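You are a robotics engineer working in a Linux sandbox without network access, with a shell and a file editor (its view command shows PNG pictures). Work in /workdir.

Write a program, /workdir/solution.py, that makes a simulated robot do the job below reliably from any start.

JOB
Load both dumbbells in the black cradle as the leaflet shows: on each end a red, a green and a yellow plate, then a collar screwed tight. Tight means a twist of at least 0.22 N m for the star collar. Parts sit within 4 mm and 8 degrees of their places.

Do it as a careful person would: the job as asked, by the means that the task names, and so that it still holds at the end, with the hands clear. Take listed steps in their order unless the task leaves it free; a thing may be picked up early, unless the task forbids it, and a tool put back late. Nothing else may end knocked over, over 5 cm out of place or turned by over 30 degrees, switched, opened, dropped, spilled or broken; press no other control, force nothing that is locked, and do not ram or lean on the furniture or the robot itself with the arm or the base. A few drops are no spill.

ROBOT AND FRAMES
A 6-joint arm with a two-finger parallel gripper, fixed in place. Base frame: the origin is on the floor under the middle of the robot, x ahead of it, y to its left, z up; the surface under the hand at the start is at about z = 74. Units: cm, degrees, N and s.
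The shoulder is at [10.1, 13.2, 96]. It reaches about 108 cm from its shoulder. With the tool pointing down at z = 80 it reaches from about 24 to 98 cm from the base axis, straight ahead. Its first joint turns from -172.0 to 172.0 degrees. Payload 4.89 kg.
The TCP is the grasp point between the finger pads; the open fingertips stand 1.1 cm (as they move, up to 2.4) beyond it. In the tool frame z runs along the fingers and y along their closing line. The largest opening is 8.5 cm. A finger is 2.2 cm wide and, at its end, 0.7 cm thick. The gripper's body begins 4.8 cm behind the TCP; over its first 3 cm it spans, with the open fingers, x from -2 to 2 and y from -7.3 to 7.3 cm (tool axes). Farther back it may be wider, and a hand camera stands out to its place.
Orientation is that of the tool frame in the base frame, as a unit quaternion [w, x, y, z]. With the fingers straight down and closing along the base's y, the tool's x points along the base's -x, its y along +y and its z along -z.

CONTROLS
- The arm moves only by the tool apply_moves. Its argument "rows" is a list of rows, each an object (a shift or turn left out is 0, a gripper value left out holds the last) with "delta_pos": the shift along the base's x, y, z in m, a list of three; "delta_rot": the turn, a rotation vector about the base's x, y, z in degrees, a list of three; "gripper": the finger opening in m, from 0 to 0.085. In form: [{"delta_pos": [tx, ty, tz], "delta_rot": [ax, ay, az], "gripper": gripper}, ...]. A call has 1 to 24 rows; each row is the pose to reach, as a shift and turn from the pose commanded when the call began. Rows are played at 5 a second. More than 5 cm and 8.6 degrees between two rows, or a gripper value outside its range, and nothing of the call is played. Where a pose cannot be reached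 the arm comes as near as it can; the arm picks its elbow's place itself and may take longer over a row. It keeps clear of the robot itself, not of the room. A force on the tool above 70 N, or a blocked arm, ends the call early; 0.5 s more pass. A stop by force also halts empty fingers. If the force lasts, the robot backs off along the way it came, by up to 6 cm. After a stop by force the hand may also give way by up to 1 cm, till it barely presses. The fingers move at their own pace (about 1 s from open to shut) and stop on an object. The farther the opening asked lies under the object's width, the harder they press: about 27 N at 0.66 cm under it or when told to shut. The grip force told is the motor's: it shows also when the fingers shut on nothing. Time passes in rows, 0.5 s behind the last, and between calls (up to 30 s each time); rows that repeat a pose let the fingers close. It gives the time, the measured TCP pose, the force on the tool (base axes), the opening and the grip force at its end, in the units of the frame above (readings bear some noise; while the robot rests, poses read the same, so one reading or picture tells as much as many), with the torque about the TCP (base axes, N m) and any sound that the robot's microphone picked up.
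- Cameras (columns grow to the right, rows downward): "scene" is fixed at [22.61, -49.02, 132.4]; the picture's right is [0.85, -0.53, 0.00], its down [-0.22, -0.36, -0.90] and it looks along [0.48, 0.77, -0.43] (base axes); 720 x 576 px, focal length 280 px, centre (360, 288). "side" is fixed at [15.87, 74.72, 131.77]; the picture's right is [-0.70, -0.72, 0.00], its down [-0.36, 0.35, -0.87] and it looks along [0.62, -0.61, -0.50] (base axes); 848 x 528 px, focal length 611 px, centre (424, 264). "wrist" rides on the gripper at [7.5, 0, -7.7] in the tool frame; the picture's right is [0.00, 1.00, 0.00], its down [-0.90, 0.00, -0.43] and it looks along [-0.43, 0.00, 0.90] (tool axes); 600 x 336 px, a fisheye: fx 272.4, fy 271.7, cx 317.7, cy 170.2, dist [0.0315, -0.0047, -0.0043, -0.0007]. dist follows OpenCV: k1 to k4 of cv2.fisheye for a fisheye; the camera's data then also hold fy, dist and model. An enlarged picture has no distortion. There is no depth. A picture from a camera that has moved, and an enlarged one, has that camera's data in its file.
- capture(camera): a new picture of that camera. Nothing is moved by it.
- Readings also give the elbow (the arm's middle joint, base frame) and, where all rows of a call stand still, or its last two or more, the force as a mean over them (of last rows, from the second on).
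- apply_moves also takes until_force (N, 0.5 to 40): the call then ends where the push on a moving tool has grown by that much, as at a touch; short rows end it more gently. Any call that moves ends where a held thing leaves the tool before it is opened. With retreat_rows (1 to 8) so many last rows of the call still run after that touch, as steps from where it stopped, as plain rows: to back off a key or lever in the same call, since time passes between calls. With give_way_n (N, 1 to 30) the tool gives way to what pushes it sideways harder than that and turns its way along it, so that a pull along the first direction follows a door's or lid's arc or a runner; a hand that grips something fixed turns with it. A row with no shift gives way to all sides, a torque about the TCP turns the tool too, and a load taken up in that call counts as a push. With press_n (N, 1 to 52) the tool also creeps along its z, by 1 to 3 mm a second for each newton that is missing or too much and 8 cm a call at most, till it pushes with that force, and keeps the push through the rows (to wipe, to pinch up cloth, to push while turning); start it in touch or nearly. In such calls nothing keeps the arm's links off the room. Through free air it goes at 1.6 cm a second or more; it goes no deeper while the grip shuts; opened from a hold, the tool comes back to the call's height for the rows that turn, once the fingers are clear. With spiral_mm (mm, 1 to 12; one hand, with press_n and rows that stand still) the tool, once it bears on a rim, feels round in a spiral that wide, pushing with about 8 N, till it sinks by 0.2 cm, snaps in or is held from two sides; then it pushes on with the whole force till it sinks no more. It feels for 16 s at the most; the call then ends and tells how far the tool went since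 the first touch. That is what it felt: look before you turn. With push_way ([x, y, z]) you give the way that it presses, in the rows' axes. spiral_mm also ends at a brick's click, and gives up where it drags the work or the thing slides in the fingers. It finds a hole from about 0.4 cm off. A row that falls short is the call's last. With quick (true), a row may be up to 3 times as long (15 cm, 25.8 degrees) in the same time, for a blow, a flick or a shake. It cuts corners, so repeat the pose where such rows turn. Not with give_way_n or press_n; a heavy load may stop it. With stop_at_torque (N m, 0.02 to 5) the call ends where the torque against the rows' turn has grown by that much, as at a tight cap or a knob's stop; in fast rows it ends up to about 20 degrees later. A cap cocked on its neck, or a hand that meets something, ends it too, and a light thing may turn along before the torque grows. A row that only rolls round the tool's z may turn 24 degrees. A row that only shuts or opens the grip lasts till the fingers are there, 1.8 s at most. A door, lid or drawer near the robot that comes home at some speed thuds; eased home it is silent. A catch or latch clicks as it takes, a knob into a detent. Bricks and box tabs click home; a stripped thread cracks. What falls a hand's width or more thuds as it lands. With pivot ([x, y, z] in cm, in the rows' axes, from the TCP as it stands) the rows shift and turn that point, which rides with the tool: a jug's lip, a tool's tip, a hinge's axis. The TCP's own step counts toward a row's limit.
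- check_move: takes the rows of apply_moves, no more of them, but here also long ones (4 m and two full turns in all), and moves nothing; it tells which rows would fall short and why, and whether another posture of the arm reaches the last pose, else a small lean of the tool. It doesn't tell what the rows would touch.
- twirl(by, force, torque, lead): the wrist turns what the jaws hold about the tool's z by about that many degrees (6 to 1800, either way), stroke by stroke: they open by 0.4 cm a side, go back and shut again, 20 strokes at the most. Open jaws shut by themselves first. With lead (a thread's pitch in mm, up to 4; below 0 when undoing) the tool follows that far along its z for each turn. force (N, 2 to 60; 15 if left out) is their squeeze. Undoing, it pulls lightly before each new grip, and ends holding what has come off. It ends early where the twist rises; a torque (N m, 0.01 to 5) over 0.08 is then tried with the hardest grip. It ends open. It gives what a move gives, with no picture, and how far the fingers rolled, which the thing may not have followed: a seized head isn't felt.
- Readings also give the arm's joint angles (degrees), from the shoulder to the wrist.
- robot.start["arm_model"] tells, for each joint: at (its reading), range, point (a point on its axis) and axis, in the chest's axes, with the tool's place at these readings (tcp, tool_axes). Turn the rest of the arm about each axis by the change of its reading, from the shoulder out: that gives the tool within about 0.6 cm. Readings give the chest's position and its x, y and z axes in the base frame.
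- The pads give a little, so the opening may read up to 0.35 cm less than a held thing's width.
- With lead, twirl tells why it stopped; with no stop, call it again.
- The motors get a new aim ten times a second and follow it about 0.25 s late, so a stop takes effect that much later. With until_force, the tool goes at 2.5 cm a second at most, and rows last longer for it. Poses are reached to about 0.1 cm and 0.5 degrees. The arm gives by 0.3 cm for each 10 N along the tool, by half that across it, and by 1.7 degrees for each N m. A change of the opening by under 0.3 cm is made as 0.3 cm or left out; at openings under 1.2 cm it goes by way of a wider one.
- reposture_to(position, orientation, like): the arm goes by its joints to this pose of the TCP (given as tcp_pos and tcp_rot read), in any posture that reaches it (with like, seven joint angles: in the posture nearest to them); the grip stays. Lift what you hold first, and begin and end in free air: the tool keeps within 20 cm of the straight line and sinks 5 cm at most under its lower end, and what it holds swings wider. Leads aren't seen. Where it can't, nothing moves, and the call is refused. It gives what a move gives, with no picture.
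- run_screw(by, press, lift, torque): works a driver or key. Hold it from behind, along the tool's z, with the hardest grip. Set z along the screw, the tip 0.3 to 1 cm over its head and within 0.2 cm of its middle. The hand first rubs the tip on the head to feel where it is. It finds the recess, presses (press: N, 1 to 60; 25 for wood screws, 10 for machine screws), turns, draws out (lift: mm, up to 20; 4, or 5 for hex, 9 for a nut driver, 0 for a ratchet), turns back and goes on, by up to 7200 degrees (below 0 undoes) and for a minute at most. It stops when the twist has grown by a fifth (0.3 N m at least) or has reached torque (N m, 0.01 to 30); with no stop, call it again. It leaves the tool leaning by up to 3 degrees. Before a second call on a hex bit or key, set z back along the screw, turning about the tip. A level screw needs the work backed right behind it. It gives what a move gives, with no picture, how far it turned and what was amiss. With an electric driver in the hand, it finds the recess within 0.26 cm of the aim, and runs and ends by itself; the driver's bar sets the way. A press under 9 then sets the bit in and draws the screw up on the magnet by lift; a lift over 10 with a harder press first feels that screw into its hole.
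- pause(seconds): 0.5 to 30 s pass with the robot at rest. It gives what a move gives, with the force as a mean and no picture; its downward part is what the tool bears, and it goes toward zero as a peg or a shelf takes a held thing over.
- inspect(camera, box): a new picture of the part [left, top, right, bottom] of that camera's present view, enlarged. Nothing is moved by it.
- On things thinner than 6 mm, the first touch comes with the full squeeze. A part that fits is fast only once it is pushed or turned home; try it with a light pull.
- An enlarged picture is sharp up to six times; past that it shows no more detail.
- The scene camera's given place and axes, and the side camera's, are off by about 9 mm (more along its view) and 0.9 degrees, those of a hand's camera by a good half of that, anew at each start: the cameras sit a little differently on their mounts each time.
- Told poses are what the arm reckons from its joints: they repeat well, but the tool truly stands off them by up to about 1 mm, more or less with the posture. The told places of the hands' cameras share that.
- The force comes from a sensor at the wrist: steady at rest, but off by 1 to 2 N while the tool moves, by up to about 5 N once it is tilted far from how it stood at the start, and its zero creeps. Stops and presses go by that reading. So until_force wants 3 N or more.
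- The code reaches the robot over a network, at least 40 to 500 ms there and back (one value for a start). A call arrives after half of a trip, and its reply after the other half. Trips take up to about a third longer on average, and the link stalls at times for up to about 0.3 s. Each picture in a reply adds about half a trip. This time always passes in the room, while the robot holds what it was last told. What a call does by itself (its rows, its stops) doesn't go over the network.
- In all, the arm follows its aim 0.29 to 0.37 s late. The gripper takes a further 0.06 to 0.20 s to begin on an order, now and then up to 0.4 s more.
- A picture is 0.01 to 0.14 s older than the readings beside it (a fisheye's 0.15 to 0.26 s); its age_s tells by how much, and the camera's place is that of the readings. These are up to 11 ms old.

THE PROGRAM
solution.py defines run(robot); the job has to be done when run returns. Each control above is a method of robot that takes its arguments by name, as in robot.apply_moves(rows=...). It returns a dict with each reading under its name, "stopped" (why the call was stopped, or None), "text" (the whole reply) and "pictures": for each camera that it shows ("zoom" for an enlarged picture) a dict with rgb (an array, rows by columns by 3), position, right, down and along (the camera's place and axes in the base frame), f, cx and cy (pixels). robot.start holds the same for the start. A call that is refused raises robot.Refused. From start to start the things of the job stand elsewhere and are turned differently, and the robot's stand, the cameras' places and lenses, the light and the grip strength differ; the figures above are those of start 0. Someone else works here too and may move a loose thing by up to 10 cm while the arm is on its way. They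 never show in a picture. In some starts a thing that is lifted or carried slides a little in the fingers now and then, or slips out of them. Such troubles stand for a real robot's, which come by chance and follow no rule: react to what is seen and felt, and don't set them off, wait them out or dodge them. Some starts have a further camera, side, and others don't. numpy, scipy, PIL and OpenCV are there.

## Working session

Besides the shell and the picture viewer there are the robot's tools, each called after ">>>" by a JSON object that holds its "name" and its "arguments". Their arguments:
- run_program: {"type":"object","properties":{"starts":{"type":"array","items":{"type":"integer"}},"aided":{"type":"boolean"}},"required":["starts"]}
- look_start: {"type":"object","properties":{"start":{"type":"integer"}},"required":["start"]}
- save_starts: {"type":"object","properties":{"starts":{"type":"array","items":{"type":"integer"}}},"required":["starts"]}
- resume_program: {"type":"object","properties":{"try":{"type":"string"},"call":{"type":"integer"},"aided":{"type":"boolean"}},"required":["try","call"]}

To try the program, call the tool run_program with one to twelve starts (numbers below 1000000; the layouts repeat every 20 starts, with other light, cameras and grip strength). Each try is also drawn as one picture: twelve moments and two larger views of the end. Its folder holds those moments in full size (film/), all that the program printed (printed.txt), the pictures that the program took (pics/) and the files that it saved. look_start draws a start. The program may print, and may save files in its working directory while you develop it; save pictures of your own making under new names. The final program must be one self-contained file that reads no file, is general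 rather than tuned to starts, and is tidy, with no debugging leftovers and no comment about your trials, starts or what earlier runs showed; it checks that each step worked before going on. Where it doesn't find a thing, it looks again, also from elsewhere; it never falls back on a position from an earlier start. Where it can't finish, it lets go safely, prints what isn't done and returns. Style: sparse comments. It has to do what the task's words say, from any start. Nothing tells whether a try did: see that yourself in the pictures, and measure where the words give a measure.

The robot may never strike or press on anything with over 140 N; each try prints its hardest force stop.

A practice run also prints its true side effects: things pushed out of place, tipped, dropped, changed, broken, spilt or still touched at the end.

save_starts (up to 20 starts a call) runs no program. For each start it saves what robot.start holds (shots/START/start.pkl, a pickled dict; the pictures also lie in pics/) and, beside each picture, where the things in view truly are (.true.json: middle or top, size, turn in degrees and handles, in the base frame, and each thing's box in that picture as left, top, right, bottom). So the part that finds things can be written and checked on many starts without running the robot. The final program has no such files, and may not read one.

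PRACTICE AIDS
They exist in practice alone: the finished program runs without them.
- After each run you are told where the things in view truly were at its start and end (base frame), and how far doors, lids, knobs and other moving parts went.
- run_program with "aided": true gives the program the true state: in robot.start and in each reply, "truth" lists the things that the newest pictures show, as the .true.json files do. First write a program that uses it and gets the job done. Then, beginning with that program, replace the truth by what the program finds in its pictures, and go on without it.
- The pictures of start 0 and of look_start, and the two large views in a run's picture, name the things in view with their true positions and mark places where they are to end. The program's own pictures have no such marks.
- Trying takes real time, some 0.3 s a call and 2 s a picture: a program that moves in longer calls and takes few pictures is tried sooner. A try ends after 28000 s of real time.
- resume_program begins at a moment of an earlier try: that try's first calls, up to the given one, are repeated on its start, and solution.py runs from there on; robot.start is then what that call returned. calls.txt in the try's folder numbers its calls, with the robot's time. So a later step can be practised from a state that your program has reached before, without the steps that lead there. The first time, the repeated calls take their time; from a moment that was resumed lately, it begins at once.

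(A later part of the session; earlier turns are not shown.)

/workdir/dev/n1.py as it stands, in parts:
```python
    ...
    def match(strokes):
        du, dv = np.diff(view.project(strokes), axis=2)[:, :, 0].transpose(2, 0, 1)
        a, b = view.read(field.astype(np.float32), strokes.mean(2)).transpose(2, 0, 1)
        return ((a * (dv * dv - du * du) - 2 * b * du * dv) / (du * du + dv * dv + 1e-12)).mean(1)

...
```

```bash
cd /workdir && cat src/b_view.py src/c_fit.py
```

```text
# ---------------------------------------------------------------- pictures

class View:
    """A picture with its camera, placed in a frame; eye is the camera's mounting error."""

    def __init__(self, picture, frame, eye=np.zeros(6), fingers=()):
        self.fingers = fingers
        self.rgb = np.ascontiguousarray(picture['rgb'])
        self.h, self.w = self.rgb.shape[:2]
        u, _, vt = np.linalg.svd(np.array([picture[k] for k in ('right', 'down', 'along')], float))
        self.told = frame.local(picture['position']), u @ vt @ frame.R
        self.f = vec(picture['f'], picture.get('fy', picture['f']))
        self.centre = vec(picture['cx'], picture['cy']) - 0.5
        self.dist = picture['dist'] if picture.get('model') == 'fisheye' else None
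        self.mount(eye)

    def mount(self, eye):
        place, axes = self.told
        self.place = place + eye[:3] @ axes
        self.axes = Rotation.from_rotvec(eye[3:], degrees=True).as_matrix().T @ axes

    def rebase(self, shift, yaw):
        step = Frame(shift, yaw)
        self.told = step.local(self.told[0]), self.told[1] @ step.R
        self.fingers = [step.local(part) for part in self.fingers]

    def project(self, points):
        q = (np.asarray(points, float) - self.place) @ self.axes.T
        if self.dist is None:
            return q[..., :2] / np.maximum(q[..., 2:], 1e-2) * self.f + self.centre
        r = np.hypot(q[..., 0], q[..., 1]) + 1e-9
        t = np.arctan2(r, q[..., 2])
        bent = t * (1 + t * t * np.polyval(self.dist[::-1], np.minimum(t, 1.4) ** 2))
        return q[..., :2] * (bent / r)[..., None] * self.f + self.centre

    def inside(self, uv, margin=0):
        return ((uv >= margin) & (uv <= vec(self.w, self.h) - 1 - margin)).all(-1)

    def read(self, image, points):
        """Values of an image of this view at a 2-D array of points; zero outside."""
        uv = np.clip(self.project(points), -1e4, 1e4).astype(np.float32)
        return cv2.remap(image, uv[..., 0], uv[..., 1], cv2.INTER_LINEAR)


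def channels(rgb, blur=0.7):
    return cv2.GaussianBlur(rgb.astype(np.float32), (0, 0), blur).transpose(2, 0, 1) + 6


def ramp(value, low, high):
    return np.clip((value - low) / (high - low), 0, 1).astype(np.float32)


def colour_map(rgb, colour):
    r, g, b = channels(rgb)
    if colour == 'red':
        return ramp(r / np.maximum(g, b), 1.6, 2.2)
    if colour == 'green':
        return ramp(g / np.maximum(r, 0.9 * b), 1.15, 1.5)
    return ramp(np.minimum(r, g) / b, 1.9, 2.8) * ramp(g / r, 0.55, 0.68)


def grid(xs, ys, z):
    x, y = np.meshgrid(xs, ys, indexing='ij')
    return np.dstack([x, y, np.full_like(x, z)])


def find_bench(pictures, frame=Frame()):
    """Rough bench frame from the two rows of plates and the dark cradle between them."""
    xs, ys, half = np.arange(-40.0, 170), np.arange(-150.0, 151), 50
    red, green, dark, light = np.zeros((4, len(xs), len(ys)), np.float32)
    for picture in pictures:
        view = View(picture, frame)
        value = channels(view.rgb)[0]
        level = np.percentile(value, 92)
        red += view.read(colour_map(view.rgb, 'red'), grid(xs, ys, 7.0))
        green += view.read(colour_map(view.rgb, 'green'), grid(xs, ys, 6.0))
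        dark += view.read(ramp(value / level, 0.6, 0.35), grid(xs, ys, 0.5))
        light += view.read(ramp(value / level, 0.45, 0.7), grid(xs, ys, 0.0))
    maps = [m / len(pictures) for m in (red, green, dark, light)]
    cells = grid(np.arange(-half, half + 1.0), np.arange(-half, half + 1.0), 0)
    best = 0.0, None
    for yaw in np.arange(-90.0, 90.1, 2.5):
        x, y, _ = (cells @ rot(Z, yaw)).transpose(2, 0, 1)

        def mean(image, region):
            return np.maximum(cv2.filter2D(image, -1, region.astype(np.float32) / region.sum()), 0)

        score = mean(maps[2], (abs(x) < 11) & (abs(y) < 6)) ** 2
        score *= mean(maps[3], (x > -22) & (x < 12) & (abs(y) < 16) & ((abs(y) > 8) | (x < -13)))
        for side in (-1, 1):
            rack = (abs(x - RACK_X) < 4) & (side * y > RACK_Y[0] - 1) & (side * y < RACK_Y[1] + 1)
            score *= np.sqrt(mean(maps[0], rack) * mean(maps[1], rack))
        i, j = np.unravel_index(score.argmax(), score.shape)
        if score[i, j] > best[0]:
            best = float(score[i, j]), frame.moved((xs[i], ys[j], 0), yaw)
    return best


# ---------------------------------------------------------------- shapes and outline fitting

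def box(centre, size):
    corners = np.array([[i, j, k] for i in (-.5, .5) for j in (-.5, .5) for k in (-.5, .5)])
    return corners * size + centre


def lathe(profile, count=40):
    """Corners of a convex body round the y axis, from (y, radius) pairs."""
    angles = np.arange(count) * 2 * np.pi / count
    return np.concatenate([np.c_[r * np.cos(angles), np.full(count, y), r * np.sin(angles)] for y, r in profile])


def cradle_parts():
    parts = [box((0, 0, 0.365), (22.97, 12.98, 0.33))]
    for x in (-BAR_X, BAR_X):
        for y in (-4.9, 4.9):
            parts.append(box((x, y, 4.2), (2.68, 1.48, 7.3)))
            section = ((0, 7.83), (2.68, 7.83), (2.68, 10.78), (2.23, 10.78), (0, 8.55))
            parts += [np.array([(x + side * a, y + b, z) for a, z in section for b in (-0.78, 0.78)])
                      for side in (-1, 1)]
    return parts


def plate_part(plate, count=72):
    r, t, edge = plate.radius, plate.thick / 2, 0.2
    return lathe([(-t, r - edge), (edge - t, r), (t - edge, r), (t, r - edge)], count)


def bar_parts():
    rod = lathe([(-BAR_HALF, 1.05), (0.2 - BAR_HALF, 1.25), (BAR_HALF - 0.2, 1.25), (BAR_HALF, 1.05)], 24)
    flanges = [lathe([(side * 6.0, 2.42), (side * FLANGE_D, 2.42)], 6) for side in (-1, 1)]
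    return [rod, lathe([(-6, 1.4), (6, 1.4)], 24), *flanges]


def bar_shine():
    """The part of a bar that looks like steel from above; its flanks mirror the table."""
    rod = lathe([(-BAR_HALF, 0.7), (0.2 - BAR_HALF, 0.92), (BAR_HALF - 0.2, 0.92), (BAR_HALF, 0.7)], 16)
    flanges = [box((0, side * 6.4, 1.55), (2.5, 0.8, 1.1)) for side in (-1, 1)]
    return [rod, lathe([(-6, 1.17), (6, 1.17)], 16), *flanges]


def collar_part():
    return lathe([(-COLLAR_H / 2, COLLAR_TIPS / 2), (COLLAR_H / 2, COLLAR_TIPS / 2)], 12)


def collar_marks():
    """Short strokes along the rings and knobs of the upper face of a collar that lies round the z axis."""
    def arc(radius, z, angles):
        ends = np.radians(np.array(angles)[:, None] + (-1, 1))
        return np.dstack([radius * np.cos(ends), radius * np.sin(ends), z + 0 * ends])

    knob = arc(0.62, 0.5, range(-80, 81, 20)) + 2.22 * X
    rings = [arc(2.06, 0.88, range(0, 360, 12)), arc(1.38, 0.85, range(0, 360, 10))]
    return np.concatenate(rings + [knob @ rot(Z, 60 * k).T for k in range(6)])


def finger_parts(opening):
    """Both fingers in the tool frame, a little oversize."""
    w, tip = opening / 2, fingertip(opening)
    pad = box((0, w + 0.4, tip - 1.9), (2.4, 1.0, 4.0))
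    link = np.r_[box((0, w + 1.7, tip - 4.4), (3.0, 3.4, 2.4)), box((0, 3.7, -7.5), (4.2, 6.4, 2))]
    return [part * (1, side, 1) for part in (pad, link) for side in (-1, 1)]


def paint(view, parts):
    mask = np.zeros((view.h, view.w), np.uint8)
    for part in parts:
        corners = np.round(np.clip(view.project(part), -1e4, 1e4) * 16).astype(np.int32)
        cv2.fillConvexPoly(mask, cv2.convexHull(corners), 1, shift=4)
    return mask


def outline(view, parts, cover=(), gap=5.0):
    """Points on the free outline of convex parts: each as two corners and a share, with its normal."""
    corners = np.concatenate(parts)
    uv = view.project(corners).astype(np.float32)
    rows, first = [], 0
    for part in parts:
        a = first + cv2.convexHull(uv[first:first + len(part)], returnPoints=False)[:, 0]
        b = np.roll(a, -1)
        side = uv[b] - uv[a]
        length = np.linalg.norm(side, axis=1) + 1e-9
        normal = np.c_[side[:, 1], -side[:, 0]] / length[:, None]
        normal *= np.sign(((uv[a] - uv[a].mean(0)) * normal).sum(1))[:, None]
        walked = np.r_[0, np.cumsum(length)]
        at = np.arange(gap / 2, min(walked[-1], 6000), gap)
        k = np.searchsorted(walked, at, 'right') - 1
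        rows.append((a[k], b[k], (at - walked[k]) / length[k], normal[k]))
        first += len(part)
    a, b, share, normal = map(np.concatenate, zip(*rows))
    points = view.project(corners[a] + (corners[b] - corners[a]) * share[:, None])
    free, taken = view.inside(points, 4), paint(view, [*parts, *cover])
    for step in (1.6, 4.5):
        u, v = np.clip(np.round(points + normal * step).astype(int), 0, [view.w - 1, view.h - 1]).T
        free &= taken[v, u] == 0
    return a[free], b[free], share[free], normal[free], points[free]


def find_edges(image, points, normals, reach):
    """Offset and height of the strongest rise along each normal."""
    steps = np.arange(-reach - 1, reach + 1.01, 0.5)
    across = normals[:, ::-1] * (-1, 1)
    profile = 0
    for shift in (-1.5, 0, 1.5):
        uv = ((points + shift * across)[:, None] + normals[:, None] * steps[:, None]).astype(np.float32)
        profile = profile + cv2.remap(image, uv[..., 0], uv[..., 1], cv2.INTER_LINEAR, None, cv2.BORDER_REPLICATE) / 3
    rise, steps, i = profile[:, 4:] - profile[:, :-4], steps[2:-2], np.arange(len(points))
    k = np.argmax(rise * np.exp(-0.5 * (steps / reach) ** 2), 1)
    for _ in range(2):
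        k = np.clip(k, 1, len(steps) - 2)
        k = k + (rise[i, k + 1] > rise[i, k]) - (rise[i, k - 1] > rise[i, k]).astype(int)
    k = np.clip(k, 1, len(steps) - 2)
    before, peak, after = rise[i, k - 1], rise[i, k], rise[i, k + 1]
    return steps[k] + np.clip(0.25 * (before - after) / np.minimum(before - 2 * peak + after, -1e-6), -.5, .5), peak


def fit_outline(shape, start, spread, views, images, reaches, floor, cover=()):
    """Fits shape(x) to edges that rise outward in the images; gives x and the share of outline found."""
    start, spread = np.array(start, float), np.array(spread, float)
    x, found = start.copy(), 0.0
    for reach in reaches:
        parts, seen = shape(x), []
        for view, image in zip(views, images):
            a, b, share, normals, points = outline(view, parts, [*view.fingers, *cover])
            if len(a):
                offset, height = find_edges(image, points, normals, reach)
                seen.append((view, a, b, share[:, None], normals, points + normals * offset[:, None], height))
        if not seen:
            return x, 0.0

        def misses(values):
            corners = np.concatenate(shape(values))
            return np.concatenate([((view.project(corners[a] * (1 - t) + corners[b] * t) - edge) * n).sum(1)
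                                   for view, a, b, t, n, edge, _ in seen])

        trust = ramp(np.concatenate([s[-1] for s in seen]), 0.5 * floor, 1.5 * floor)
        miss, step = misses(x), np.zeros(len(x))
        J = np.stack([(misses(x + nudge) - miss) / 1e-3 for nudge in np.eye(len(x)) * 1e-3], 1)
        for _ in range(8):
            weight = 0.1 * trust / (1 + ((miss + J @ step) / (0.15 * reach + 0.3)) ** 2)
            step = -np.linalg.solve(J.T @ (J * weight[:, None]) + np.diag(spread ** -2),
                                    J.T @ (weight * miss) + (x - start) / spread ** 2)
        x = x + step
        found = float((trust * (abs(miss + J @ step) < 1.5)).mean())
    return x, found


def search(score, start, spread, rounds=6, count=400):
    """Random search that narrows in on the best of score(candidates); gives that one and its score."""
    random, mean, scatter = np.random.default_rng(0), np.array(start, float), np.diag(np.square(spread, dtype=float))
    for _ in range(rounds):
        tried = np.r_[[mean], random.multivariate_normal(mean, scatter, count)]
        scores = score(tried)
        best = tried[np.argsort(-scores)[:count // 20]]
        mean, scatter = best.mean(0), 0.25 * scatter + np.cov(best.T)
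    return tried[scores.argmax()], float(scores.max())


def edge_field(image, blur):
    """Direction of the edges, whatever their sign and colour, as a vector of twice their angle."""
    gy, gx = np.gradient(np.sqrt(channels(image, blur)) * blur, axis=(1, 2))
    xx, yy, xy = (gx * gx).sum(0), (gy * gy).sum(0), (gx * gy).sum(0)
    return np.dstack([xx - yy, 2 * xy]) / (xx + yy + 0.04)[..., None]


def placed(parts, p, R=np.eye(3)):
    return [part @ R.T + p for part in parts]


def brightness(view):
    value = channels(view.rgb, 0.6).mean(0)
    return value / np.percentile(value, 80)
```

```bash
cd /workdir && for s in 68 44 70 69; do echo == $s; grep -n "STEP lay_bar\|STEP shift_bar\|lowered\|cradled\|TROUBLE" runs/028_start$s/log.txt | awk '!seen[$2 $4]++' | cut -c1-150 | head -32; done; cat src/d_find.py | sed -n 1,140p
```

```text
== 68
17:  24   38.9 cradled 7.00 [6.90 0.43 10.50] 1.10 0.06
25:  26   41.5 cradled -7.00 [-7.07 0.00 10.50] -0.00 0.05
40:  50   60.3 TROUBLE a collar has been moved
42:  55   68.2 cradled 7.00 [7.05 0.40 10.50] 0.42 0.07
50:  57   70.5 cradled -7.00 [-6.89 0.26 10.50] -4.78 0.03
79: 167  174.4 STEP lay_bar (7.00)
86: 186  211.4 lowered [0.04 -0.05 0.00] [0.50 -1.00 -3.10] [0.28 0.01 -0.15]
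88: 191  220.4 cradled 7.00 [7.00 0.03 10.50] -0.15 0.55
95: 191  220.4 STEP shift_bar (7.00)
97: 202  240.9 lowered [0.01 -0.03 1.73] [2.58 -2.54 -2.70] [0.36 -0.10 -0.12]
99: 207  250.0 cradled 7.00 [7.16 -0.45 10.50] -1.38 0.52
106: 207  250.0 STEP shift_bar (7.00)
108: 226  283.1 lowered [0.05 0.02 -0.02] [-0.07 2.00 -2.13] [-0.19 0.03 0.01]
110: 231  293.0 cradled 7.00 [7.03 0.01 10.50] -0.20 0.51
117: 231  293.0 STEP lay_bar (-7.00)
124: 248  326.3 lowered [0.07 0.01 0.04] [2.25 -2.05 -1.92] [0.27 -0.08 -0.07]
126: 253  335.8 cradled -7.00 [-7.00 -0.06 10.50] -0.06 0.75
== 44
17:  24   41.8 cradled 7.00 [7.00 -0.26 10.50] 1.74 0.09
25:  26   44.5 cradled -7.00 [-7.04 0.06 10.50] 1.32 0.05
58: 159  181.9 STEP lay_bar (7.00)
65: 179  224.6 lowered [0.03 -0.04 0.02] [1.57 -2.01 -1.88] [-0.05 0.15 0.04]
67: 184  234.3 cradled 7.00 [6.94 -0.02 10.50] -0.01 0.55
74: 184  234.3 STEP shift_bar (7.00)
76: 197  260.1 lowered [0.03 -0.06 0.92] [-0.11 -2.22 -1.95] [-0.04 -0.10 0.01]
78: 202  269.9 cradled 7.00 [6.91 0.11 10.50] 0.03 0.54
85: 202  269.9 STEP lay_bar (-7.00)
92: 218  303.6 lowered [0.04 0.02 0.04] [1.43 0.88 -3.48] [-0.22 0.22 -0.04]
94: 223  313.1 cradled -7.00 [-7.04 -0.03 10.50] -0.06 0.60
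== 70
17:  24   40.3 cradled 7.00 [6.90 0.30 10.50] -0.82 0.08
25:  26   42.8 cradled -7.00 [-7.00 0.00 10.50] 0.00 0.00
82: 251  302.3 STEP lay_bar (7.00)
89: 268  336.4 lowered [0.05 0.02 0.09] [0.16 0.47 -3.02] [0.04 -0.01 0.05]
91: 273  345.0 cradled 7.00 [6.98 -0.01 10.50] 0.18 0.52
98: 273  345.0 STEP shift_bar (7.00)
100: 286  368.3 lowered [0.04 0.08 0.72] [1.89 3.04 -2.93] [-0.09 0.08 0.01]
102: 291  377.5 cradled 7.00 [6.98 -0.28 10.50] 0.13 0.63
109: 291  377.5 STEP lay_bar (-7.00)
116: 308  409.3 lowered [0.05 0.00 0.08] [2.59 -0.47 -1.85] [-0.01 0.01 -0.09]
118: 313  418.3 cradled -7.00 [-7.01 0.01 10.50] -0.08 0.62
224: 463  710.8 TROUBLE stopped in row 7: the held thing left the tool; the commanded pose is now the measured one
251: 486  748.0 TROUBLE there is no room on the edge of the table
278: 508  816.1 TROUBLE there is no room on the edge of the table
305: 530  884.1 TROUBLE there is no room on the edge of the table
332: 551  951.3 TROUBLE there is no room on the edge of the table
359: 573 1018.9 TROUBLE there is no room on the edge of the table
386: 594 1086.5 TROUBLE there is no room on the edge of the table
413: 616 1154.0 TROUBLE there is no room on the edge of the table
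440: 638 1221.2 TROUBLE there is no room on the edge of the table
467: 660 1289.4 TROUBLE there is no room on the edge of the table
494: 681 1356.9 TROUBLE there is no room on the edge of the table
521: 703 1424.5 TROUBLE there is no room on the edge of the table
548: 725 1492.4 TROUBLE there is no room on the edge of the table
575: 747 1559.7 TROUBLE there is no room on the edge of the table
== 69
17:  24   40.8 cradled 7.00 [6.97 0.08 10.50] 0.12 0.09
25:  26   43.2 cradled -7.00 [-6.77 0.06 10.50] -5.04 0.06
50: 101  120.3 TROUBLE stopped in row 5: the held thing left the tool; the commanded pose is now the measured one
52: 105  126.1 cradled 7.00 [6.78 0.18 10.50] -0.12 0.13
60: 107  128.9 cradled -7.00 [-7.01 -0.26 10.50] -3.61 0.06
78: 149  200.4 cradled 7.00 [6.75 0.32 10.50] -0.89 0.13
86: 151  202.9 cradled -7.00 [-7.01 -0.14 10.50] -3.43 0.05
104: 193  270.1 cradled 7.00 [6.95 0.16 10.50] 0.58 0.09
112: 195  272.7 cradled -7.00 [-7.01 0.00 10.50] -1.18 0.03
141: 317  389.8 STEP lay_bar (7.00)
148: 335  429.9 lowered [0.03 -0.06 0.17] [-0.47 -0.30 -3.01] [0.15 0.01 0.06]
150: 340  438.9 cradled 7.00 [7.07 -0.21 10.50] 0.20 0.59
157: 340  438.9 STEP shift_bar (7.00)
159: 353  463.0 lowered [-0.00 -0.04 1.68] [-0.14 -0.17 -0.88] [0.26 0.11 0.05]
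161: 358  472.3 cradled 7.00 [7.17 0.35 10.50] -0.35 0.60
168: 358  472.3 STEP lay_bar (-7.00)
175: 374  504.9 lowered [-0.03 -0.01 0.05] [-0.46 0.34 -1.94] [-0.43 0.10 -0.10]
177: 379  514.2 cradled -7.00 [-7.03 -0.05 10.50] -0.11 0.63
235: 489  719.2 TROUBLE a red plate is not on its bar
# ---------------------------------------------------------------- finding things

def rough_cradle(view):
    """Shift and turn of the cradle's dark base in a view from above."""
    span = np.arange(-24, 24.01, 0.25)
    image = np.minimum(view.read(brightness(view), grid(span, span, 0.6)), 1)
    best = -np.inf, None
    for yaw in np.arange(-12.0, 12.1):
        x, y, _ = (grid(span[32:-32], span[32:-32], 0) @ rot(Z, yaw)).transpose(2, 0, 1)
        edge = np.maximum(abs(x) - 11.5, abs(y) - 6.5)
        template = (abs(edge - 0.6) < 0.6).astype(np.float32) - (abs(edge + 0.6) < 0.6)
        score = cv2.matchTemplate(image, template, cv2.TM_CCOEFF_NORMED)
        i, j = np.unravel_index(score.argmax(), score.shape)
        best = max(best, (score[i, j], (span[i + 64], span[j + 64], 0.0, yaw)))
    return best


def calibrate(views, eye, reaches):
    """Pose of the cradle and mounting error of the wrist camera, from views of the cradle all round."""
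    parts, images = cradle_parts(), [brightness(view) for view in views]

    def shape(x):
        for view in views:
            view.mount(x[4:])
        return placed(parts, x[:3], rot(Z, x[3]))

    spread = [3, 3, 0.15, 3, 0.6, 0.6, 1.2, 0.6, 0.6, 0.6]
    x, found = fit_outline(shape, [0, 0, 0, 0, *eye], spread, views, images, reaches, 0.12)
    return x[:3], x[3], x[4:], found


def warmth(view):
    r, _, b = channels(view.rgb)
    return np.log(r / b)


def table_warmth(view):
    points = grid(np.arange(-24, 0, 0.5), np.arange(-40, 40, 0.5), 0)
    values = view.read(warmth(view), points)[view.inside(view.project(points), 5)]
    return float(np.percentile(values, 60)) + 0.01


def surfaces(view, wood):
    """Maps of bare steel and of the wooden table, told apart by their warmth."""
    r, g, b = channels(view.rgb)
    cold, tint = wood - np.log(r / b), abs(np.log(g * g / r / b))
    plain = ramp(tint, 0.5, 0.3) * (1 - paint(view, view.fingers))
    return ramp(cold, 0.08, 0.22) * plain, ramp(abs(cold), 0.2, 0.08) * plain * ramp(r, 25, 40)


class Plan:
    """Steel and table as a view shows them, laid out flat at one height."""
    cell = 0.25
    xs, ys = np.arange(-42, 36, cell), np.arange(-58, 58, cell)

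    def __init__(self, view, wood, z):
        self.steel, self.table = (view.read(m, grid(self.xs, self.ys, z)) for m in surfaces(view, wood))

    def patch(self, half):
        span = np.arange(-half, half + 0.01, self.cell)
        return grid(span, span, 0)

    @staticmethod
    def mean(image, region):
        return cv2.filter2D(image, -1, region.astype(np.float32) / region.sum(), borderType=cv2.BORDER_CONSTANT)

    def peaks(self, score, least, apart):
        tops = (score >= least) & (score == ndimage.maximum_filter(score, int(apart / self.cell)))
        return [(score[i, j], i, j) for i, j in np.argwhere(tops)]


def spot_collars(view, wood):
    """Collars that lie on the table, as (score, position, yaw): two rings of edges with wood round them."""
    cell = 0.125
    xs, ys, span = np.arange(-30, 30, cell), np.arange(-50, 50, cell), np.arange(-4, 4.01, cell)
    cells = grid(xs, ys, COLLAR_H)
    a, b = edge_field(view.read(view.rgb, cells), 1.0).transpose(2, 0, 1)
    x, y, _ = grid(span, span, 0).transpose(2, 0, 1)
    r, angle = np.hypot(x, y), np.arctan2(x, y)
    table = view.read(surfaces(view, wood)[1], cells)
    score = ramp(Plan.mean(table, abs(r - 3.6) < 0.4), 0.3, 0.6) * (abs(ys) < WORK_Y)
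    for radius in (1.38, 2.06):
        ring = (abs(r - radius) < 0.13) / (abs(r - radius) < 0.13).sum()
        along = cv2.filter2D(a, -1, ring * np.cos(2 * angle)) + cv2.filter2D(b, -1, ring * np.sin(2 * angle))
        score = score * along.clip(0)
    tops = np.argwhere((score > 0.03) & (score == ndimage.maximum_filter(score, 33)))
    tops = sorted(tops, key=lambda top: -score[tuple(top)])[:6]
    fits = [fit_collar(view, vec(xs[i], ys[j], COLLAR_H / 2)) for i, j in tops]
    return [(found, p, yaw) for p, yaw, found in fits if found > 0.38 and abs(p[1]) < WORK_Y]


def spot_bars(view, wood):
    """Likely bars lying on the table, as (score, position, yaw)."""
    plan, yaws, scores = Plan(view, wood, BAR_LYING_Z), np.arange(-90, 90, 4.0), []
    for yaw in yaws:
        x, y, _ = abs(plan.patch(15) @ rot(Z, yaw)).transpose(2, 0, 1)
        score = plan.mean(plan.steel, (x < 0.9) & (y < 12.5)) ** 2
        for side in (-1, 1):
            across = side * (plan.patch(15) @ rot(Z, yaw))[..., 0]
            score *= np.sqrt(plan.mean(plan.table, (across > 1.9) & (across < 3.2) & (y < 12.5)).clip(0))
        scores.append(score * (1 - 0.3 * plan.mean(plan.steel, (x < 0.9) & (y > 13.3) & (y < 14.8))))
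    best, which = np.max(scores, 0), np.argmax(scores, 0)
    return [(s, vec(plan.xs[i], plan.ys[j], BAR_LYING_Z), yaws[which[i, j]]) for s, i, j in plan.peaks(best, 0.6, 14)]


def fit_lying(view, wood, parts, p, yaw, reaches, cover=()):
    """Position, yaw and share found of a steel part on the table."""
    def shape(x):
        return placed(parts, (x[0], x[1], p[2]), rot(Z, x[2]))

    image = ramp(warmth(view), wood - 0.4, wood + 0.03)
    x, found = fit_outline(shape, [p[0], p[1], yaw], [1, 1, 15], [view], [image], reaches, 0.15, cover)
    return vec(x[0], x[1], p[2]), x[2], found


def fit_collar(view, p, R=np.eye(3), spread=(0.4, 0.4, 20)):
    """Centre and turn of a collar whose axis is R's z, and how well its marks lie along edges."""
    marks, free, x = collar_marks(), 1 - paint(view, view.fingers), np.zeros(3)
    scale = 10 * np.linalg.norm(view.project(p + 0.1 * view.axes[0]) - view.project(p))

    def score(tried):
        turns = Rotation.from_rotvec(tried[:, 2:] * Z, degrees=True).as_matrix()
        strokes = (np.einsum('nij,mkj->nmki', turns, marks) + tried[:, None, None] * (1, 1, 0)) @ R.T + p
        du, dv = np.diff(view.project(strokes), axis=2)[:, :, 0].transpose(2, 0, 1)
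        a, b = view.read(field, strokes.mean(2)).transpose(2, 0, 1)
        return ((a * (dv * dv - du * du) - 2 * b * du * dv) / (du * du + dv * dv + 1e-12)).mean(1)

    for blur, share in ((0.15, 1), (0.06, 0.25)):
        field = edge_field(view.rgb, max(0.8, blur * scale)) * free[..., None]
        x, found = search(score, x, share * np.array(spread), 5, 200)
    return p + R @ (x * (1, 1, 0)), x[2], found


def spot_plates(view, plate, side):
    """Likely places of plates of one colour in a rack, as (score, position)."""
    image, body, scores = colour_map(view.rgb, plate.colour), plate_part(plate), []
    ys = side * np.arange(RACK_Y[0] - 2, RACK_Y[1] + 2.1, 0.25)
    arc = np.radians(np.arange(-75, 30, 5.0))
    rim = np.c_[np.sin(arc), 0 * arc, np.cos(arc)] * plate.radius + (RACK_X, 0, RACK_FLOOR + plate.radius)
    seen = view.read(image, rim + ys[:, None, None] * Y).mean(1)
```

```bash
cd /workdir && python3 - <<'E'
import glob,re,collections
best=collections.defaultdict(float)
for f in sorted(glob.glob('runs/02[2-8]_start*/log.txt')):
    for l in open(f):
        m=re.match(r'\s*(\d+)\s+([\d.]+) cradled (\S+) \[(\S+) (\S+) \S+\] (\S+) (\S+)',l)
        if m:
            k=(f,m[1],m[3])
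            if abs(float(m[4])-float(m[3]))<0.6 and abs(float(m[6]))<3: best[k]=max(best[k],float(m[7]))
v=sorted(best.values())
print(len(v)); print([x for x in v if x>0.15 and x<0.6])
E
cat dev/lib.py | head -80; sed -n 140,253p src/d_find.py
```

```text
209
[0.16, 0.16, 0.16, 0.16, 0.16, 0.17, 0.17, 0.17, 0.17, 0.17, 0.17, 0.17, 0.18, 0.18, 0.21, 0.22, 0.23, 0.26, 0.26, 0.27, 0.3, 0.31, 0.49, 0.51, 0.52, 0.52, 0.52, 0.53, 0.53, 0.53, 0.54, 0.54, 0.55, 0.55, 0.55, 0.55, 0.55, 0.56, 0.56, 0.56, 0.56, 0.56, 0.57, 0.57, 0.58, 0.58, 0.58, 0.58, 0.59, 0.59, 0.59, 0.59, 0.59]
import glob,json,pickle,sys,time,os
for _f in sorted(glob.glob('/workdir/src/[a-y]_*.py')): exec(compile(open(_f).read(),_f,'exec'))
np.set_printoptions(precision=2,suppress=True,linewidth=170)
def true_frame(i):
    T={}
    for f in glob.glob(f'/workdir/shots/{i%20}/pics/*.true.json'):
        for t in json.load(open(f))['things']: T[(t['name'],tuple(t['centre']))]=t
    P=np.array([t['centre'][:2] for t in T.values() if 'plate' in t['name']])
    m=P.mean(0); u=np.linalg.svd(P-m)[2][0]; u*=np.sign(u[1]); yaw=np.degrees(np.arctan2(-u[0],u[1]))
    return Frame([*(m-7.5*np.array([u[1],-u[0]])),74],yaw), list(T.values())
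def mont(out,ims,cols,sc=1):
    ims=[cv2.resize(np.ascontiguousarray(i if i.ndim==3 else np.dstack([i]*3)),None,fx=sc,fy=sc,interpolation=cv2.INTER_AREA if sc<1 else cv2.INTER_CUBIC) for i in ims]
    ims=[i if i.dtype==np.uint8 else np.clip(i*255,0,255).astype(np.uint8) for i in ims]
    h=max(i.shape[0] for i in ims); w=max(i.shape[1] for i in ims); rows=-(-len(ims)//cols)
    M=np.zeros((rows*h,cols*w,3),np.uint8)
    for k,i in enumerate(ims): M[k//cols*h:k//cols*h+i.shape[0],k%cols*w:k%cols*w+i.shape[1]]=i
    cv2.imwrite(out,M[...,::-1])
def load(run):
    out=[]
    for f in sorted(glob.glob(f'/workdir/runs/{run}/shot_*.pkl')):
        d=pickle.load(open(f,'rb'))
        for v in d['pictures'].values(): v['rgb']=cv2.imdecode(v['rgb'],1)
        d['pic']=list(d['pictures'].values())[0]; d['zoom']='zoom' in d['pictures']; out.append(d)
    return out
SURVEY=[1,2,3,5,6,8,9,10,11,12,14,15]
def tool(s,F):
    w,x,y,z=s['state']['tcp_rot']
    return F.local(s['state']['tcp_pos']),F.R.T@Rotation.from_quat([x,y,z,w]).as_matrix()
def view(s,F,eye=np.zeros(6)):
    p,R=tool(s,F)
    return View(s['pic'],F,eye,placed(finger_parts(s['state']['gripper_width']),p,R))
def draw(v,parts,cover=(),col=(255,0,255),img=None,sc=1):
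    img=cv2.resize(v.rgb,None,fx=sc,fy=sc,interpolation=cv2.INTER_CUBIC) if img is None else img
    for p in outline(v,parts,cover,gap=3/sc)[4]:
        q=np.round((p+.5)*sc-.5).astype(int); img[q[1],q[0]]=col
    return img
def note(*a): pass
class Fake:
    def __init__(s,i): s.start=pickle.load(open(f'/workdir/shots/{i}/start.pkl','rb'))
def shot(run,n):
    d=pickle.load(open(f'/workdir/runs/{run}/shot_{n:03d}.pkl','rb'))
    for v in d['pictures'].values(): v['rgb']=cv2.imdecode(v['rgb'],1)
    if 'cal' not in d:
        l=[l for l in open(f'/workdir/runs/{run}/log.txt') if 'calibrated' in l][-1].replace('[','').replace(']','').split()[3:]; l=np.array(l,float); d['cal']=(l[:3],l[3],l[4:10])
    d['pic']=list(d['pictures'].values())[0]; F=Frame(*d['cal'][:2]); d['F']=F; d['view']=view(d,F,d['cal'][2]); d['at'],d['axes']=tool(d,F); return d
def shots(run,tag):
    return [int(l.split()[3]) for l in open(f'/workdir/runs/{run}/log.txt') if ' shot ' in l and tag in l]
def wood_of(run): return table_warmth(shot(run,10)['view'])
Fake.check_move=lambda s,rows: {}
    seen = view.read(image, rim + ys[:, None, None] * Y).mean(1)
    for y in ys:
        mask = paint(view, [body + (RACK_X, y, RACK_FLOOR + plate.radius)])
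        border = cv2.dilate(mask, np.ones((7, 7), np.uint8)) - mask
        scores.append(cv2.mean(image, mask)[0] - cv2.mean(image, border)[0])
    scores = np.array(scores) * seen
    tops = (scores > 0.35) & (scores == ndimage.maximum_filter(scores, 23))
    return [(s, vec(RACK_X, y, RACK_FLOOR + plate.radius)) for s, y in zip(scores[tops], ys[tops])]


def spot_on_bar(view, plate, x, side):
    """The place along a bar's end where a plate's colour shows most."""
    arc, ys = np.radians(np.arange(-60, 40, 4.0)), side * np.arange(6, 14, 0.1)
    rim = np.c_[np.sin(arc), 0 * arc, np.cos(arc)] * plate.radius + (x, 0, AXIS_Z - 0.1)
    seen = view.read(colour_map(view.rgb, plate.colour), rim + ys[:, None, None] * Y).mean(1)
    return vec(x, ys[ndimage.uniform_filter1d(seen, int(plate.thick * 10) | 1).argmax()], AXIS_Z - 0.1)


def fit_plate(views, plate, p, R, spread, reaches, cover=()):
    """Centre, axes and share found of a plate whose axis is near R's y."""
    body, images = plate_part(plate), [-plate_shade(view, plate) for view in views]

    def axes(x):
        return R @ rot(X, x[3]) @ rot(Z, x[4])

    x, found = fit_outline(lambda x: placed([body], x[:3], axes(x)), [*p, 0, 0], spread, views, images, reaches,
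                           0.15, cover)
    return x[:3], axes(x), found


def unexplained(view, plate, known):
    """Where a view shows a plate's colour, but for the plates that are known."""
    taken = cv2.dilate(paint(view, known), np.ones((5, 5), np.uint8))
    return colour_map(view.rgb, plate.colour) * (1 - taken)


def spot_strays(views, plate, known):
    """Places where the views agree on a patch of a plate's colour that no known plate accounts for."""
    xs, ys, heights, scores = np.arange(-28, 26, 0.5), np.arange(-54, 50, 0.5), (1, 3.5, 6), []
    images = [unexplained(view, plate, known) for view in views]
    for z in heights:
        cells = grid(xs, ys, z)
        votes = [np.sqrt(cv2.blur(view.read(image, cells), (9, 9)).clip(0)) for view, image in zip(views, images)]
        scores.append(np.sort(votes, 0)[-3:].mean(0))
    best, which = np.max(scores, 0), np.argmax(scores, 0)
    tops = np.argwhere((best > 0.25) & (best == ndimage.maximum_filter(best, 13)))
    return [(best[i, j], vec(xs[i], ys[j], heights[which[i, j]])) for i, j in tops if ys[j] > -WORK_Y]


def pose_stray(views, plate, place, known, others):
    """Rough centre and axes of a plate near a place: the pose whose rays cover most colour and least else."""
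    origins, rays, weights = [], [], []
    for view in views:
        image = unexplained(view, plate, known)
        weight = image - (1 - image) * (1 - paint(view, [*known, *others, *view.fingers])) * 0.6
        across = view.axes[:2]
        points = grid(*[np.arange(-10, 10.1, 0.5)] * 2, 0)[..., :2] @ across + place
        seen = view.read(weight.astype(np.float32), points).ravel()
        way = points.reshape(-1, 3)[abs(seen) > 0.05] - view.place
        rays.append(way / np.linalg.norm(way, axis=1)[:, None])
        origins.append(np.tile(view.place, (len(way), 1)))
        weights.append(seen[abs(seen) > 0.05])
    origins, rays, weights = (np.concatenate(a).astype(np.float32) for a in (origins, rays, weights))

    def score(tried):
        centre = tried[:, :3].astype(np.float32)
        axis = (tried[:, 3:] / np.linalg.norm(tried[:, 3:], axis=1)[:, None]).astype(np.float32)
        height, slope = axis @ origins.T - (axis * centre).sum(1)[:, None], axis @ rays.T + 1e-6
        ahead = (origins * rays).sum(1) - centre @ rays.T
        apart = (origins ** 2).sum(1) - 2 * centre @ origins.T + (centre ** 2).sum(1)[:, None]
        half = plate.thick / 2 / abs(slope)
        t = np.clip((height * slope - ahead) / (1.001 - slope ** 2), -height / slope - half, -height / slope + half)
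        inside = apart + 2 * t * ahead + t * t - (height + t * slope) ** 2 < plate.radius ** 2
        lowest = centre[:, 2] - plate.radius * np.hypot(*axis[:, :2].T) - plate.thick / 2 * abs(axis[:, 2])
        return inside @ weights + 100 * np.minimum(lowest + 0.2, 0)

    axes = [unit(vec(i, j, k)) for i in (-1, 0, 1) for j in (-1, 0, 1) for k in (0, 1) if (k, j, i) > (0, 0, 0)]
    x, _ = max((search(score, [*place, *axis], [1.5, 1.5, 1.5, 0.25, 0.25, 0.25], 7, 120) for axis in axes),
               key=lambda result: result[1])
    return x[:3], Rotation.align_vectors([x[3:]], [Y])[0].as_matrix()


def plate_shade(view, plate):
    r, g, b = np.log(channels(view.rgb))
    if plate.colour == 'red':
        return ramp(r - g, 0.15, 1.1)
    if plate.colour == 'green':
        return ramp(g - r, -0.05, 0.7)
    return ramp(g - b, 0.2, 1.2) * ramp(g - r, -0.7, -0.4)


def find_leaflet(view, wood):
    """Middle of the foot of the leaflet's board behind the cradle, and its yaw."""
    plan, best = Plan(view, wood, 0), (-1, None, None)
    allowed = (plan.xs[:, None] > 11) & (abs(plan.ys) < 20)
    for yaw in np.arange(-30, 31, 2.0):
        x, y, _ = (plan.patch(21) @ rot(Z, yaw)).transpose(2, 0, 1)
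        front, board = ((side * x > 0.1) & (side * x < 1.3) & (abs(y) < 21) for side in (-1, 1))
        score = (plan.mean(plan.table, front) - plan.mean(plan.table, board)) * allowed
        i, j = np.unravel_index(score.argmax(), score.shape)
        if score[i, j] > best[0]:
            best = score[i, j], vec(plan.xs[i], plan.ys[j], 0), yaw
    return best


def find_table_edge(view, wood):
    """The table's front edge, as its x at y = 0 and its slope."""
    xs, ys = np.arange(-32, -14, 0.05), np.arange(-36, 20, 1.0)
    table = ndimage.uniform_filter1d(view.read(surfaces(view, wood)[1], grid(xs, ys, 0)), 21, 0)
    edge = xs[(table > 0.5).argmax(0)] + 0.15
    slope, x, *_ = stats.theilslopes(edge, ys, method='joint')
    return x, slope
```

```bash
cd /workdir && ls dev runs | tr '\n' ' '; cat dev/dbg.py; cat dev/ex15.py; cat dev/t46.py; sed -n 215,252p runs/028_start70/log.txt | grep -v "shot\|cradled\| stack" | cut -c1-220
```

```text
dev: base0.py cal.pkl coll.pkl cr.npy cr2.npy dbg.py ed.py ex1.py ex10.py ex11.py ex12.py ex13.py ex14.py ex15.py ex16.py ex2.py ex3.py ex4.py ex5.py ex5h.py ex6.py ex7.py ex8.py ex9.py exh.py fitcr.py fitcr2.py fitp.py kin0.py lib.py lint.py mont.py n1.py reach.py survey.py t1.py t10.py t11.py t12.py t13.py t14.py t15.py t16.py t17.py t18.py t19.py t2.py t20.py t21.py t22.py t23.py t24.py t25.py t26.py t27.py t28.py t29.py t3.py t30.py t31.py t32.py t33.py t4.py t40.py t41.py t42.py t43.py t44.py t45.py t46.py t5.py t6.py t7.py t8.py t9.py tri.py vis0.py  runs: 002_start10 003_start0 004_start0 005_start0 006_start0 007_start0 008_start0 009_start0 010_start0 011_start1 011_start10 011_start11 011_start12 011_start14 011_start15 011_start2 011_start3 011_start5 011_start6 011_start8 011_start9 012_start5 012_start9 013_start5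 013_start9 014_start9 015_start0 015_start13 015_start16 015_start17 015_start4 015_start5 015_start6 015_start7 016_start6 017_start16 017_start3 017_start4 017_start7 018_start13 018_start17 018_start4 018_start5 018_start6 018_start7 018_start9 019_start10 019_start18 019_start7 019_start9 020_start10 021_start10 022_start10 022_start13 022_start16 022_start19 023_start10 024_start10 025_start21 025_start22 025_start23 025_start24 025_start26 025_start28 025_start30 025_start31 025_start32 025_start34 025_start35 025_start37 026_start8 027_start40 027_start41 027_start42 027_start43 027_start45 027_start47 027_start48 027_start49 027_start53 027_start56 027_start58 027_start59 028_start44 028_start46 028_start50 028_start51 028_start52 028_start54 028_start55 028_start57 028_start61 028_start68 028_start69 028_start70 import pickle as _pk, time as _time, traceback as _tb
class Spy:
    def attach(s, robot):
        s.r=robot; s.start=robot.start; s.Refused=robot.Refused; s.n=0; s.last=robot.start; s.tag=''; s.calls=0; s.log=open('log.txt','w'); s.truth=None; s.rep=open('replies.txt','w'); s.pos={}
        _pk.dump(robot.start,open('start.pkl','wb')); return s
    def finish(s, job):
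        note('END')
    def __getattr__(s,name):
        f=getattr(s.r,name)
        def g(**kw):
            r=f(**kw); s.calls+=1
            if r.get('pictures') and name in('capture','inspect'):
                d={k:v for k,v in r.items() if k!='text'}; d['state']={k:v for k,v in s.last.items() if k not in('pictures','text','arm_model')}; d['kw']=kw; d['call']=s.calls
                fr=[x for x in _tb.walk_stack(__import__("sys")._getframe())]; d['tag']='/'.join(x[0].f_code.co_name for x in fr[:5] if x[0].f_code.co_name not in('view','g','look'))
                arm=[x[0].f_locals['self'] for x in fr if type(x[0].f_locals.get('self')).__name__=='Arm']
                if arm: d['cal']=(arm[0].frame.origin,arm[0].frame.yaw,arm[0].eye)
                d['pictures']={k:dict(v,rgb=cv2.imencode('.png',v['rgb'])[1]) for k,v in r['pictures'].items()}
                _pk.dump(d,open('shot_%03d.pkl'%s.n,'wb')); note('   shot',s.n,d['tag']); s.n+=1
            if 'truth' in r:
                s.truth=r['truth']
            print(s.calls,name,{k:(len(v) if k=='rows' else v) for k,v in kw.items()},'t',r.get('clock'),'p',r.get('tcp_pos'),'F',r.get('wrist_force'),r.get('mean force'),'T',r.get('ft_torque'),'w',r.get('gripper_width'),'|',r.get('stopped'),'|',r.get('sound'),file=s.rep,flush=True)
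            if 'truth' in r and 'tcp_pos' in r:
                near=sorted((np.linalg.norm(np.subtract(t['centre'],r['tcp_pos'])),k) for k,t in enumerate(r['truth']) if any(w in t['name'] for w in('plate','collar','bar')))
                if near and near[0][0]<25: t=r['truth'][near[0][1]]; print('      near',t['name'],t['centre'],t['yaw'],t['tilt'],file=s.rep,flush=True)
            if 'tcp_pos' in r: s.last=r
            st=r.get('stopped')
            if (st and 'until_force' not in kw) or r.get('sound') or (st and 'left' in st): note('   !!',st,'| sound:',r.get('sound'))
            return r
        return g
SPY=Spy()
def _f(v):
    if isinstance(v,(float,np.floating)): return '%.2f'%v
    if isinstance(v,np.ndarray): return '['+' '.join('%.2f'%x for x in v.ravel())+']'
    if isinstance(v,(list,tuple)): return '('+' '.join(_f(x) for x in v)+')'
    if isinstance(v,Plate): return v.colour
    return str(v)
def note(*a,truth=None):
    s=' '.join(_f(v) for v in a)
    if truth and SPY.truth:
        arm,name=truth
        T=[(np.linalg.norm(arm.frame.local(t['centre'])-arm.at),k) for k,t in enumerate(SPY.truth) if name in t['name']]
        if T and min(T)[0]<12:
            t=SPY.truth[min(T)[1]]; c=arm.frame.local(t['centre'])
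            s+=' T bench %s tool %s yaw %s tilt %s'%(_f(c),_f((c-arm.at)@arm.axes),t['yaw'],t['tilt'])
    print('%4d %6.1f'%(SPY.calls,SPY.last.get('clock',0)),s,file=SPY.log,flush=True)
def chaos(job, rng, kinds, chance):
    arm=job.arm; play=arm.play; close=job.close; st={'fuse':None}
    def close2(widths):
        close(widths)
        kind='plate' if widths[1]<2 else 'bar' if widths==BAR_WIDTHS else 'collar' if widths==COLLAR_WIDTHS else 'wall'
        st['fuse']=None
        if kind in kinds and rng.random()<chance and not st.get('last'):
            st['fuse']=rng.integers(4,24 if kind=='plate' else 45); st['aside']=rng.random()<0.4
        st['last']=st['fuse'] is not None or (st.get('last') and kind=='wall')
    def play2(poses,**o):
        if job.taken is None or o: st['fuse']=None
        if st['fuse'] is not None:
            if st['fuse']<len(poses):
                k=st['fuse']; st['fuse']=None
                if st['aside']:
                    play(poses); arm.rise(24); arm.go(vec(rng.uniform(-12,-6),np.sign(arm.p[1])*rng.uniform(20,33),arm.p[2])); arm.go(arm.p-(arm.p[2]-12)*Z,rot(X,rng.choice([-20,20]))@arm.R); arm.grip(arm.opening+1.5)
                else:
                    play(poses[:k]+[(p,R,arm.opening+1) for p,R,_ in poses[k:k+3]])
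                arm.read(arm.robot.pause(seconds=2)); arm.grip(0); note('CHAOS drop',arm.p,st['aside']); arm.fault='dropped on purpose'; arm.sync(); return False
            st['fuse']-=len(poses)
        return play(poses,**o)
    arm.play=play2; job.close=close2
START0={'arm_model': {'at': [-111.84, -4.67, 0.0, 109.41, 105.01, 90.03, -112.01], 'range': [[-170.0, 170.0], [-95.0, 112.0], [0.0, 0.0], [2.0, 164.0], [-66.0, 273.0], [-170.0, 170.0], [-175.0, 175.0]], 'point': [[6.0, 0.0, 0.0], [18.81, -5.13, 0.0], [18.81, -5.13, 0.0], [7.94, 2.95, 42.36], [-6.17, -32.24, 32.38], [5.62, -36.96, 32.38], [1.88, -46.28, 22.43]], 'axis': [[0.0, 0.0, 1.0], [0.9282, -0.3721, 0.0], [0.0, 0.0, 0.0], [0.9282, -0.3721, 0.0], [-0.9282, 0.3721, 0.0], [0.3721, 0.9282, -0.0046], [-0.0022, -0.0041, -1.0]], 'slides': [False, False, False, False, False, False, False], 'tcp': [1.85, -46.34, 8.22], 'tool_axes': [[-1.0, -0.0029, 0.0022], [-0.0029, 1.0, -0.0041], [-0.0022, -0.0041, -1.0]]}, 'chest axes': [[1.0, 0.0004, 0.0], [-0.0004, 1.0, 0.0], [0.0, 0.0, 1.0]], 'chest position': [-0.0, -0.01, 96.0], 'tcp_pos': [1.85, -46.35, 104.23], 'tcp_rot': [-0.001, -0.002, 1.0, -0.002], 'wrist_force': [0.0, 0.0, 0.0], 'ft_torque': [0.0, 0.0, 0.0], 'gripper_width': 8.53}

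def run(robot):
    resumed=robot.start.get('clock',0)>0
    robot = SPY.attach(robot)
    if resumed: robot.start=dict(START0)
    job = Job(robot); b=job.bench
    try:
        if resumed:
            job.arm.read(robot.pause(seconds=0.5)); job.arm.use_frame(Frame((50.26,-54.63,73.87),-44.97)); job.arm.eye=vec(-0.03,-0.31,-0.80,0.17,-0.23,0.89)
            b.edge=(-24.05,0); b.leaflet=(vec(24.75,-5.75,0),0); b.collared=[(7.0,1)]; b.cradled={7.0:0,-7.0:0}; job.let_go()
            b.wood=table_warmth(b.look((-14,0,0),39)); b.survey()
            for _ in range(16):
                step=job.next_step()
                if not step: break
                job.attempt(*step)
            return
        if robot.start['tcp_pos'][1]>-40:
            seed=int(np.asarray(robot.start['pictures']['wrist']['rgb']).sum())
            chaos(job,np.random.default_rng(seed),('collar','bar'),0.4)
        job.work(list(robot.start['pictures'].values()))
    except Trouble as trouble:
        job.let_go()
        print(f'Not done: {job.undone()}; {trouble}.')
    else:
        print('Both dumbbells are loaded and their collars are tight.')
    SPY.finish(job)
exec(open('/workdir/dev/lib.py').read())
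def note(*a,**k): pass
def mk(i):
    job=Job(Fake(i)); F,T=true_frame(i); job.arm.use_frame(F); b=job.bench
    b.leaflet=(vec(24,0,0),0); b.edge=(-24,0); b.cradled={7.0:0,-7.0:0}; return job
j2,j10=mk(2),mk(10)
print(j2.arm.frame.local(j2.arm.kinematics.points[0]), j10.arm.frame.local(j10.arm.kinematics.points[0]))
for y in (-30,-10,10,24):
    spot=vec(-22.9,y,0.65); g=j2.plan_pinch(GREEN,spot,FLAT)
    print(y,split_yaw(g.R),g.R[:,2],g.R[:,0])
    for j in (j2,j10):
        a=j.arm; K=a.kinematics
        for p in (a.overhead(g.near,g.R),g.near,g.p):
            P,R=a.frame.world(p),a.frame.R@g.R
            q, swing = K.zero.copy(), np.degrees(np.arctan2(P[1], P[0]) - np.arctan2(K.tcp[1], K.tcp[0]))
            q[0]+=swing; q[-1] += swing - split_yaw(R)[0] + split_yaw(K.tool)[0]
            print('   ',p,a.joints(p,g.R),K.inverse(P,R,q),q[[0,-1]])
 450  684.9 plate in hand [0.05 -0.00 0.03] 0.88
 453  692.1 feel_in [0.00 0.00 0.00] 1.90 1.45 [-0.58 -0.21 -0.52]
 454  694.8 home -0.01 11.06 [0.45 -0.79 -5.84]
 456  698.4 STEP load_plate (green (-7.00 -1))
 456  698.4 plate plan [7.50 -37.25 5.55] (0.50 12)
 458  701.4 racked [7.50 -37.25 5.55] [7.48 -37.11 5.55] [-0.29 0.00 0.05] 0.89
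 462  709.0 take 1.27 [0.23 -0.40 -0.74]
 463  710.8    !! stopped in row 7: the held thing left the tool; the commanded pose is now the measured one | sound: None
 463  710.8 TROUBLE stopped in row 7: the held thing left the tool; the commanded pose is now the measured one
 477  732.4 stray? green 0.96 [5.50 -29.50 3.50]
 483  748.0 examined green [5.74 -32.64 3.87] [0.00 0.05 1.00] 0.65
 483  748.0 stray? green 0.95 [5.00 -35.50 1.00]
 483  748.0 racks ((y -19.50) (y -41.50) (y 23.75) (y 32.75))
 483  748.0 stock () ((0.83 [-18.96 -7.08 0.90] 1.02) (0.64 [-16.06 28.06 0.90] -0.28) (0.59 [-16.05 -31.11 0.90] 30.08) (0.56 [-16.14 37.83 0.90] 3.63))
 483  748.0 STEP load_plate (green (-7.00 -1))
 486  748.0 TROUBLE there is no room on the edge of the table
```

```bash
cd /workdir && for r in 019 020 021 022 023 024; do echo == $r; grep -h "TROUBLE\|!!" runs/${r}_start10/log.txt | cut -c1-260 | head -6; grep -h "out of reach\|fall short" runs/${r}_start10/*.txt | cut -c1-300 | head -3; done; ls runs/028_start70 | grep -v shot_; grep -n "MAST" -r src src_bak025 dev/*.py | cut -c1-200
```

```text
== 019
 235  519.5    !! stopped in row 5: the held thing left the tool; the commanded pose is now the measured one | sound: None
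 235  519.5 TROUBLE stopped in row 5: the held thing left the tool; the commanded pose is now the measured one
 371  807.7    !! stopped in row 7: the held thing left the tool; the commanded pose is now the measured one | sound: None
 371  807.7 TROUBLE stopped in row 7: the held thing left the tool; the commanded pose is now the measured one
 415  904.2 TROUBLE the arm fell short
 436  951.1 TROUBLE the arm fell short
== 020
{'stopped': None, 'text': "would fall short: row 5, 6, 7, 8, 9, 10, 11, 12, 13, 14, 15 (row 5: the arm would meet the robot's body; short by 0.7 cm and 3.0 degrees; another posture of the arm reaches the last pose)", 'would fall short': "row 5, 6, 7, 8, 9, 10, 11, 12, 13, 14, 15 (row 5: the arm woul
{'stopped': None, 'text': "clock: 950.4\ntcp_pos: [15.95, -48.99, 99.9]\ntcp_rot: [0.27, 0.81, 0.52, -0.001]\nwrist_force: [1.3, -0.8, 1.2]\nft_torque: [0.19, 0.25, -0.08]\ngripper_width: 8.53\ngrip_force: 0.0\njoint angles: [-105.6, -8.2, 0.0, 131.1, 145.0, 67.2, 13.5]\nelbow: [8.29, 5.72, 138.12]\
== 021
== 022
 223  319.1    !! stopped in row 5: the held thing left the tool; the commanded pose is now the measured one | sound: None
 223  319.1 TROUBLE stopped in row 5: the held thing left the tool; the commanded pose is now the measured one
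 273  408.8    !! stopped in row 5: the held thing left the tool; the commanded pose is now the measured one | sound: None
 273  408.8 TROUBLE stopped in row 5: the held thing left the tool; the commanded pose is now the measured one
 455  803.3    !! stopped in row 6: the held thing left the tool; the commanded pose is now the measured one | sound: None
 455  803.3 TROUBLE stopped in row 6: the held thing left the tool; the commanded pose is now the measured one
== 023
== 024
calls.txt
film
film.png
log.txt
pics
printed.txt
replies.txt
solution.py
start.pkl
src/a_base.py:21:CAMERA_TILT, MAST_HEADING = 25.5, -103.0
src/e_arm.py:78:        return q if q is not None and q[0] > MAST_HEADING and q[2] < 148 and 15 < q[4] < 165 else None
src_bak025/a_base.py:21:CAMERA_TILT, MAST_HEADING = 25.5, -103.0
src_bak025/e_arm.py:69:        return q if q is not None and q[0] > MAST_HEADING and q[2] < 148 and 15 < q[4] < 165 else Nonegrep: runs/020_start10/log.txt: No such file or directory
grep: runs/021_start10/log.txt: No such file or directory
```

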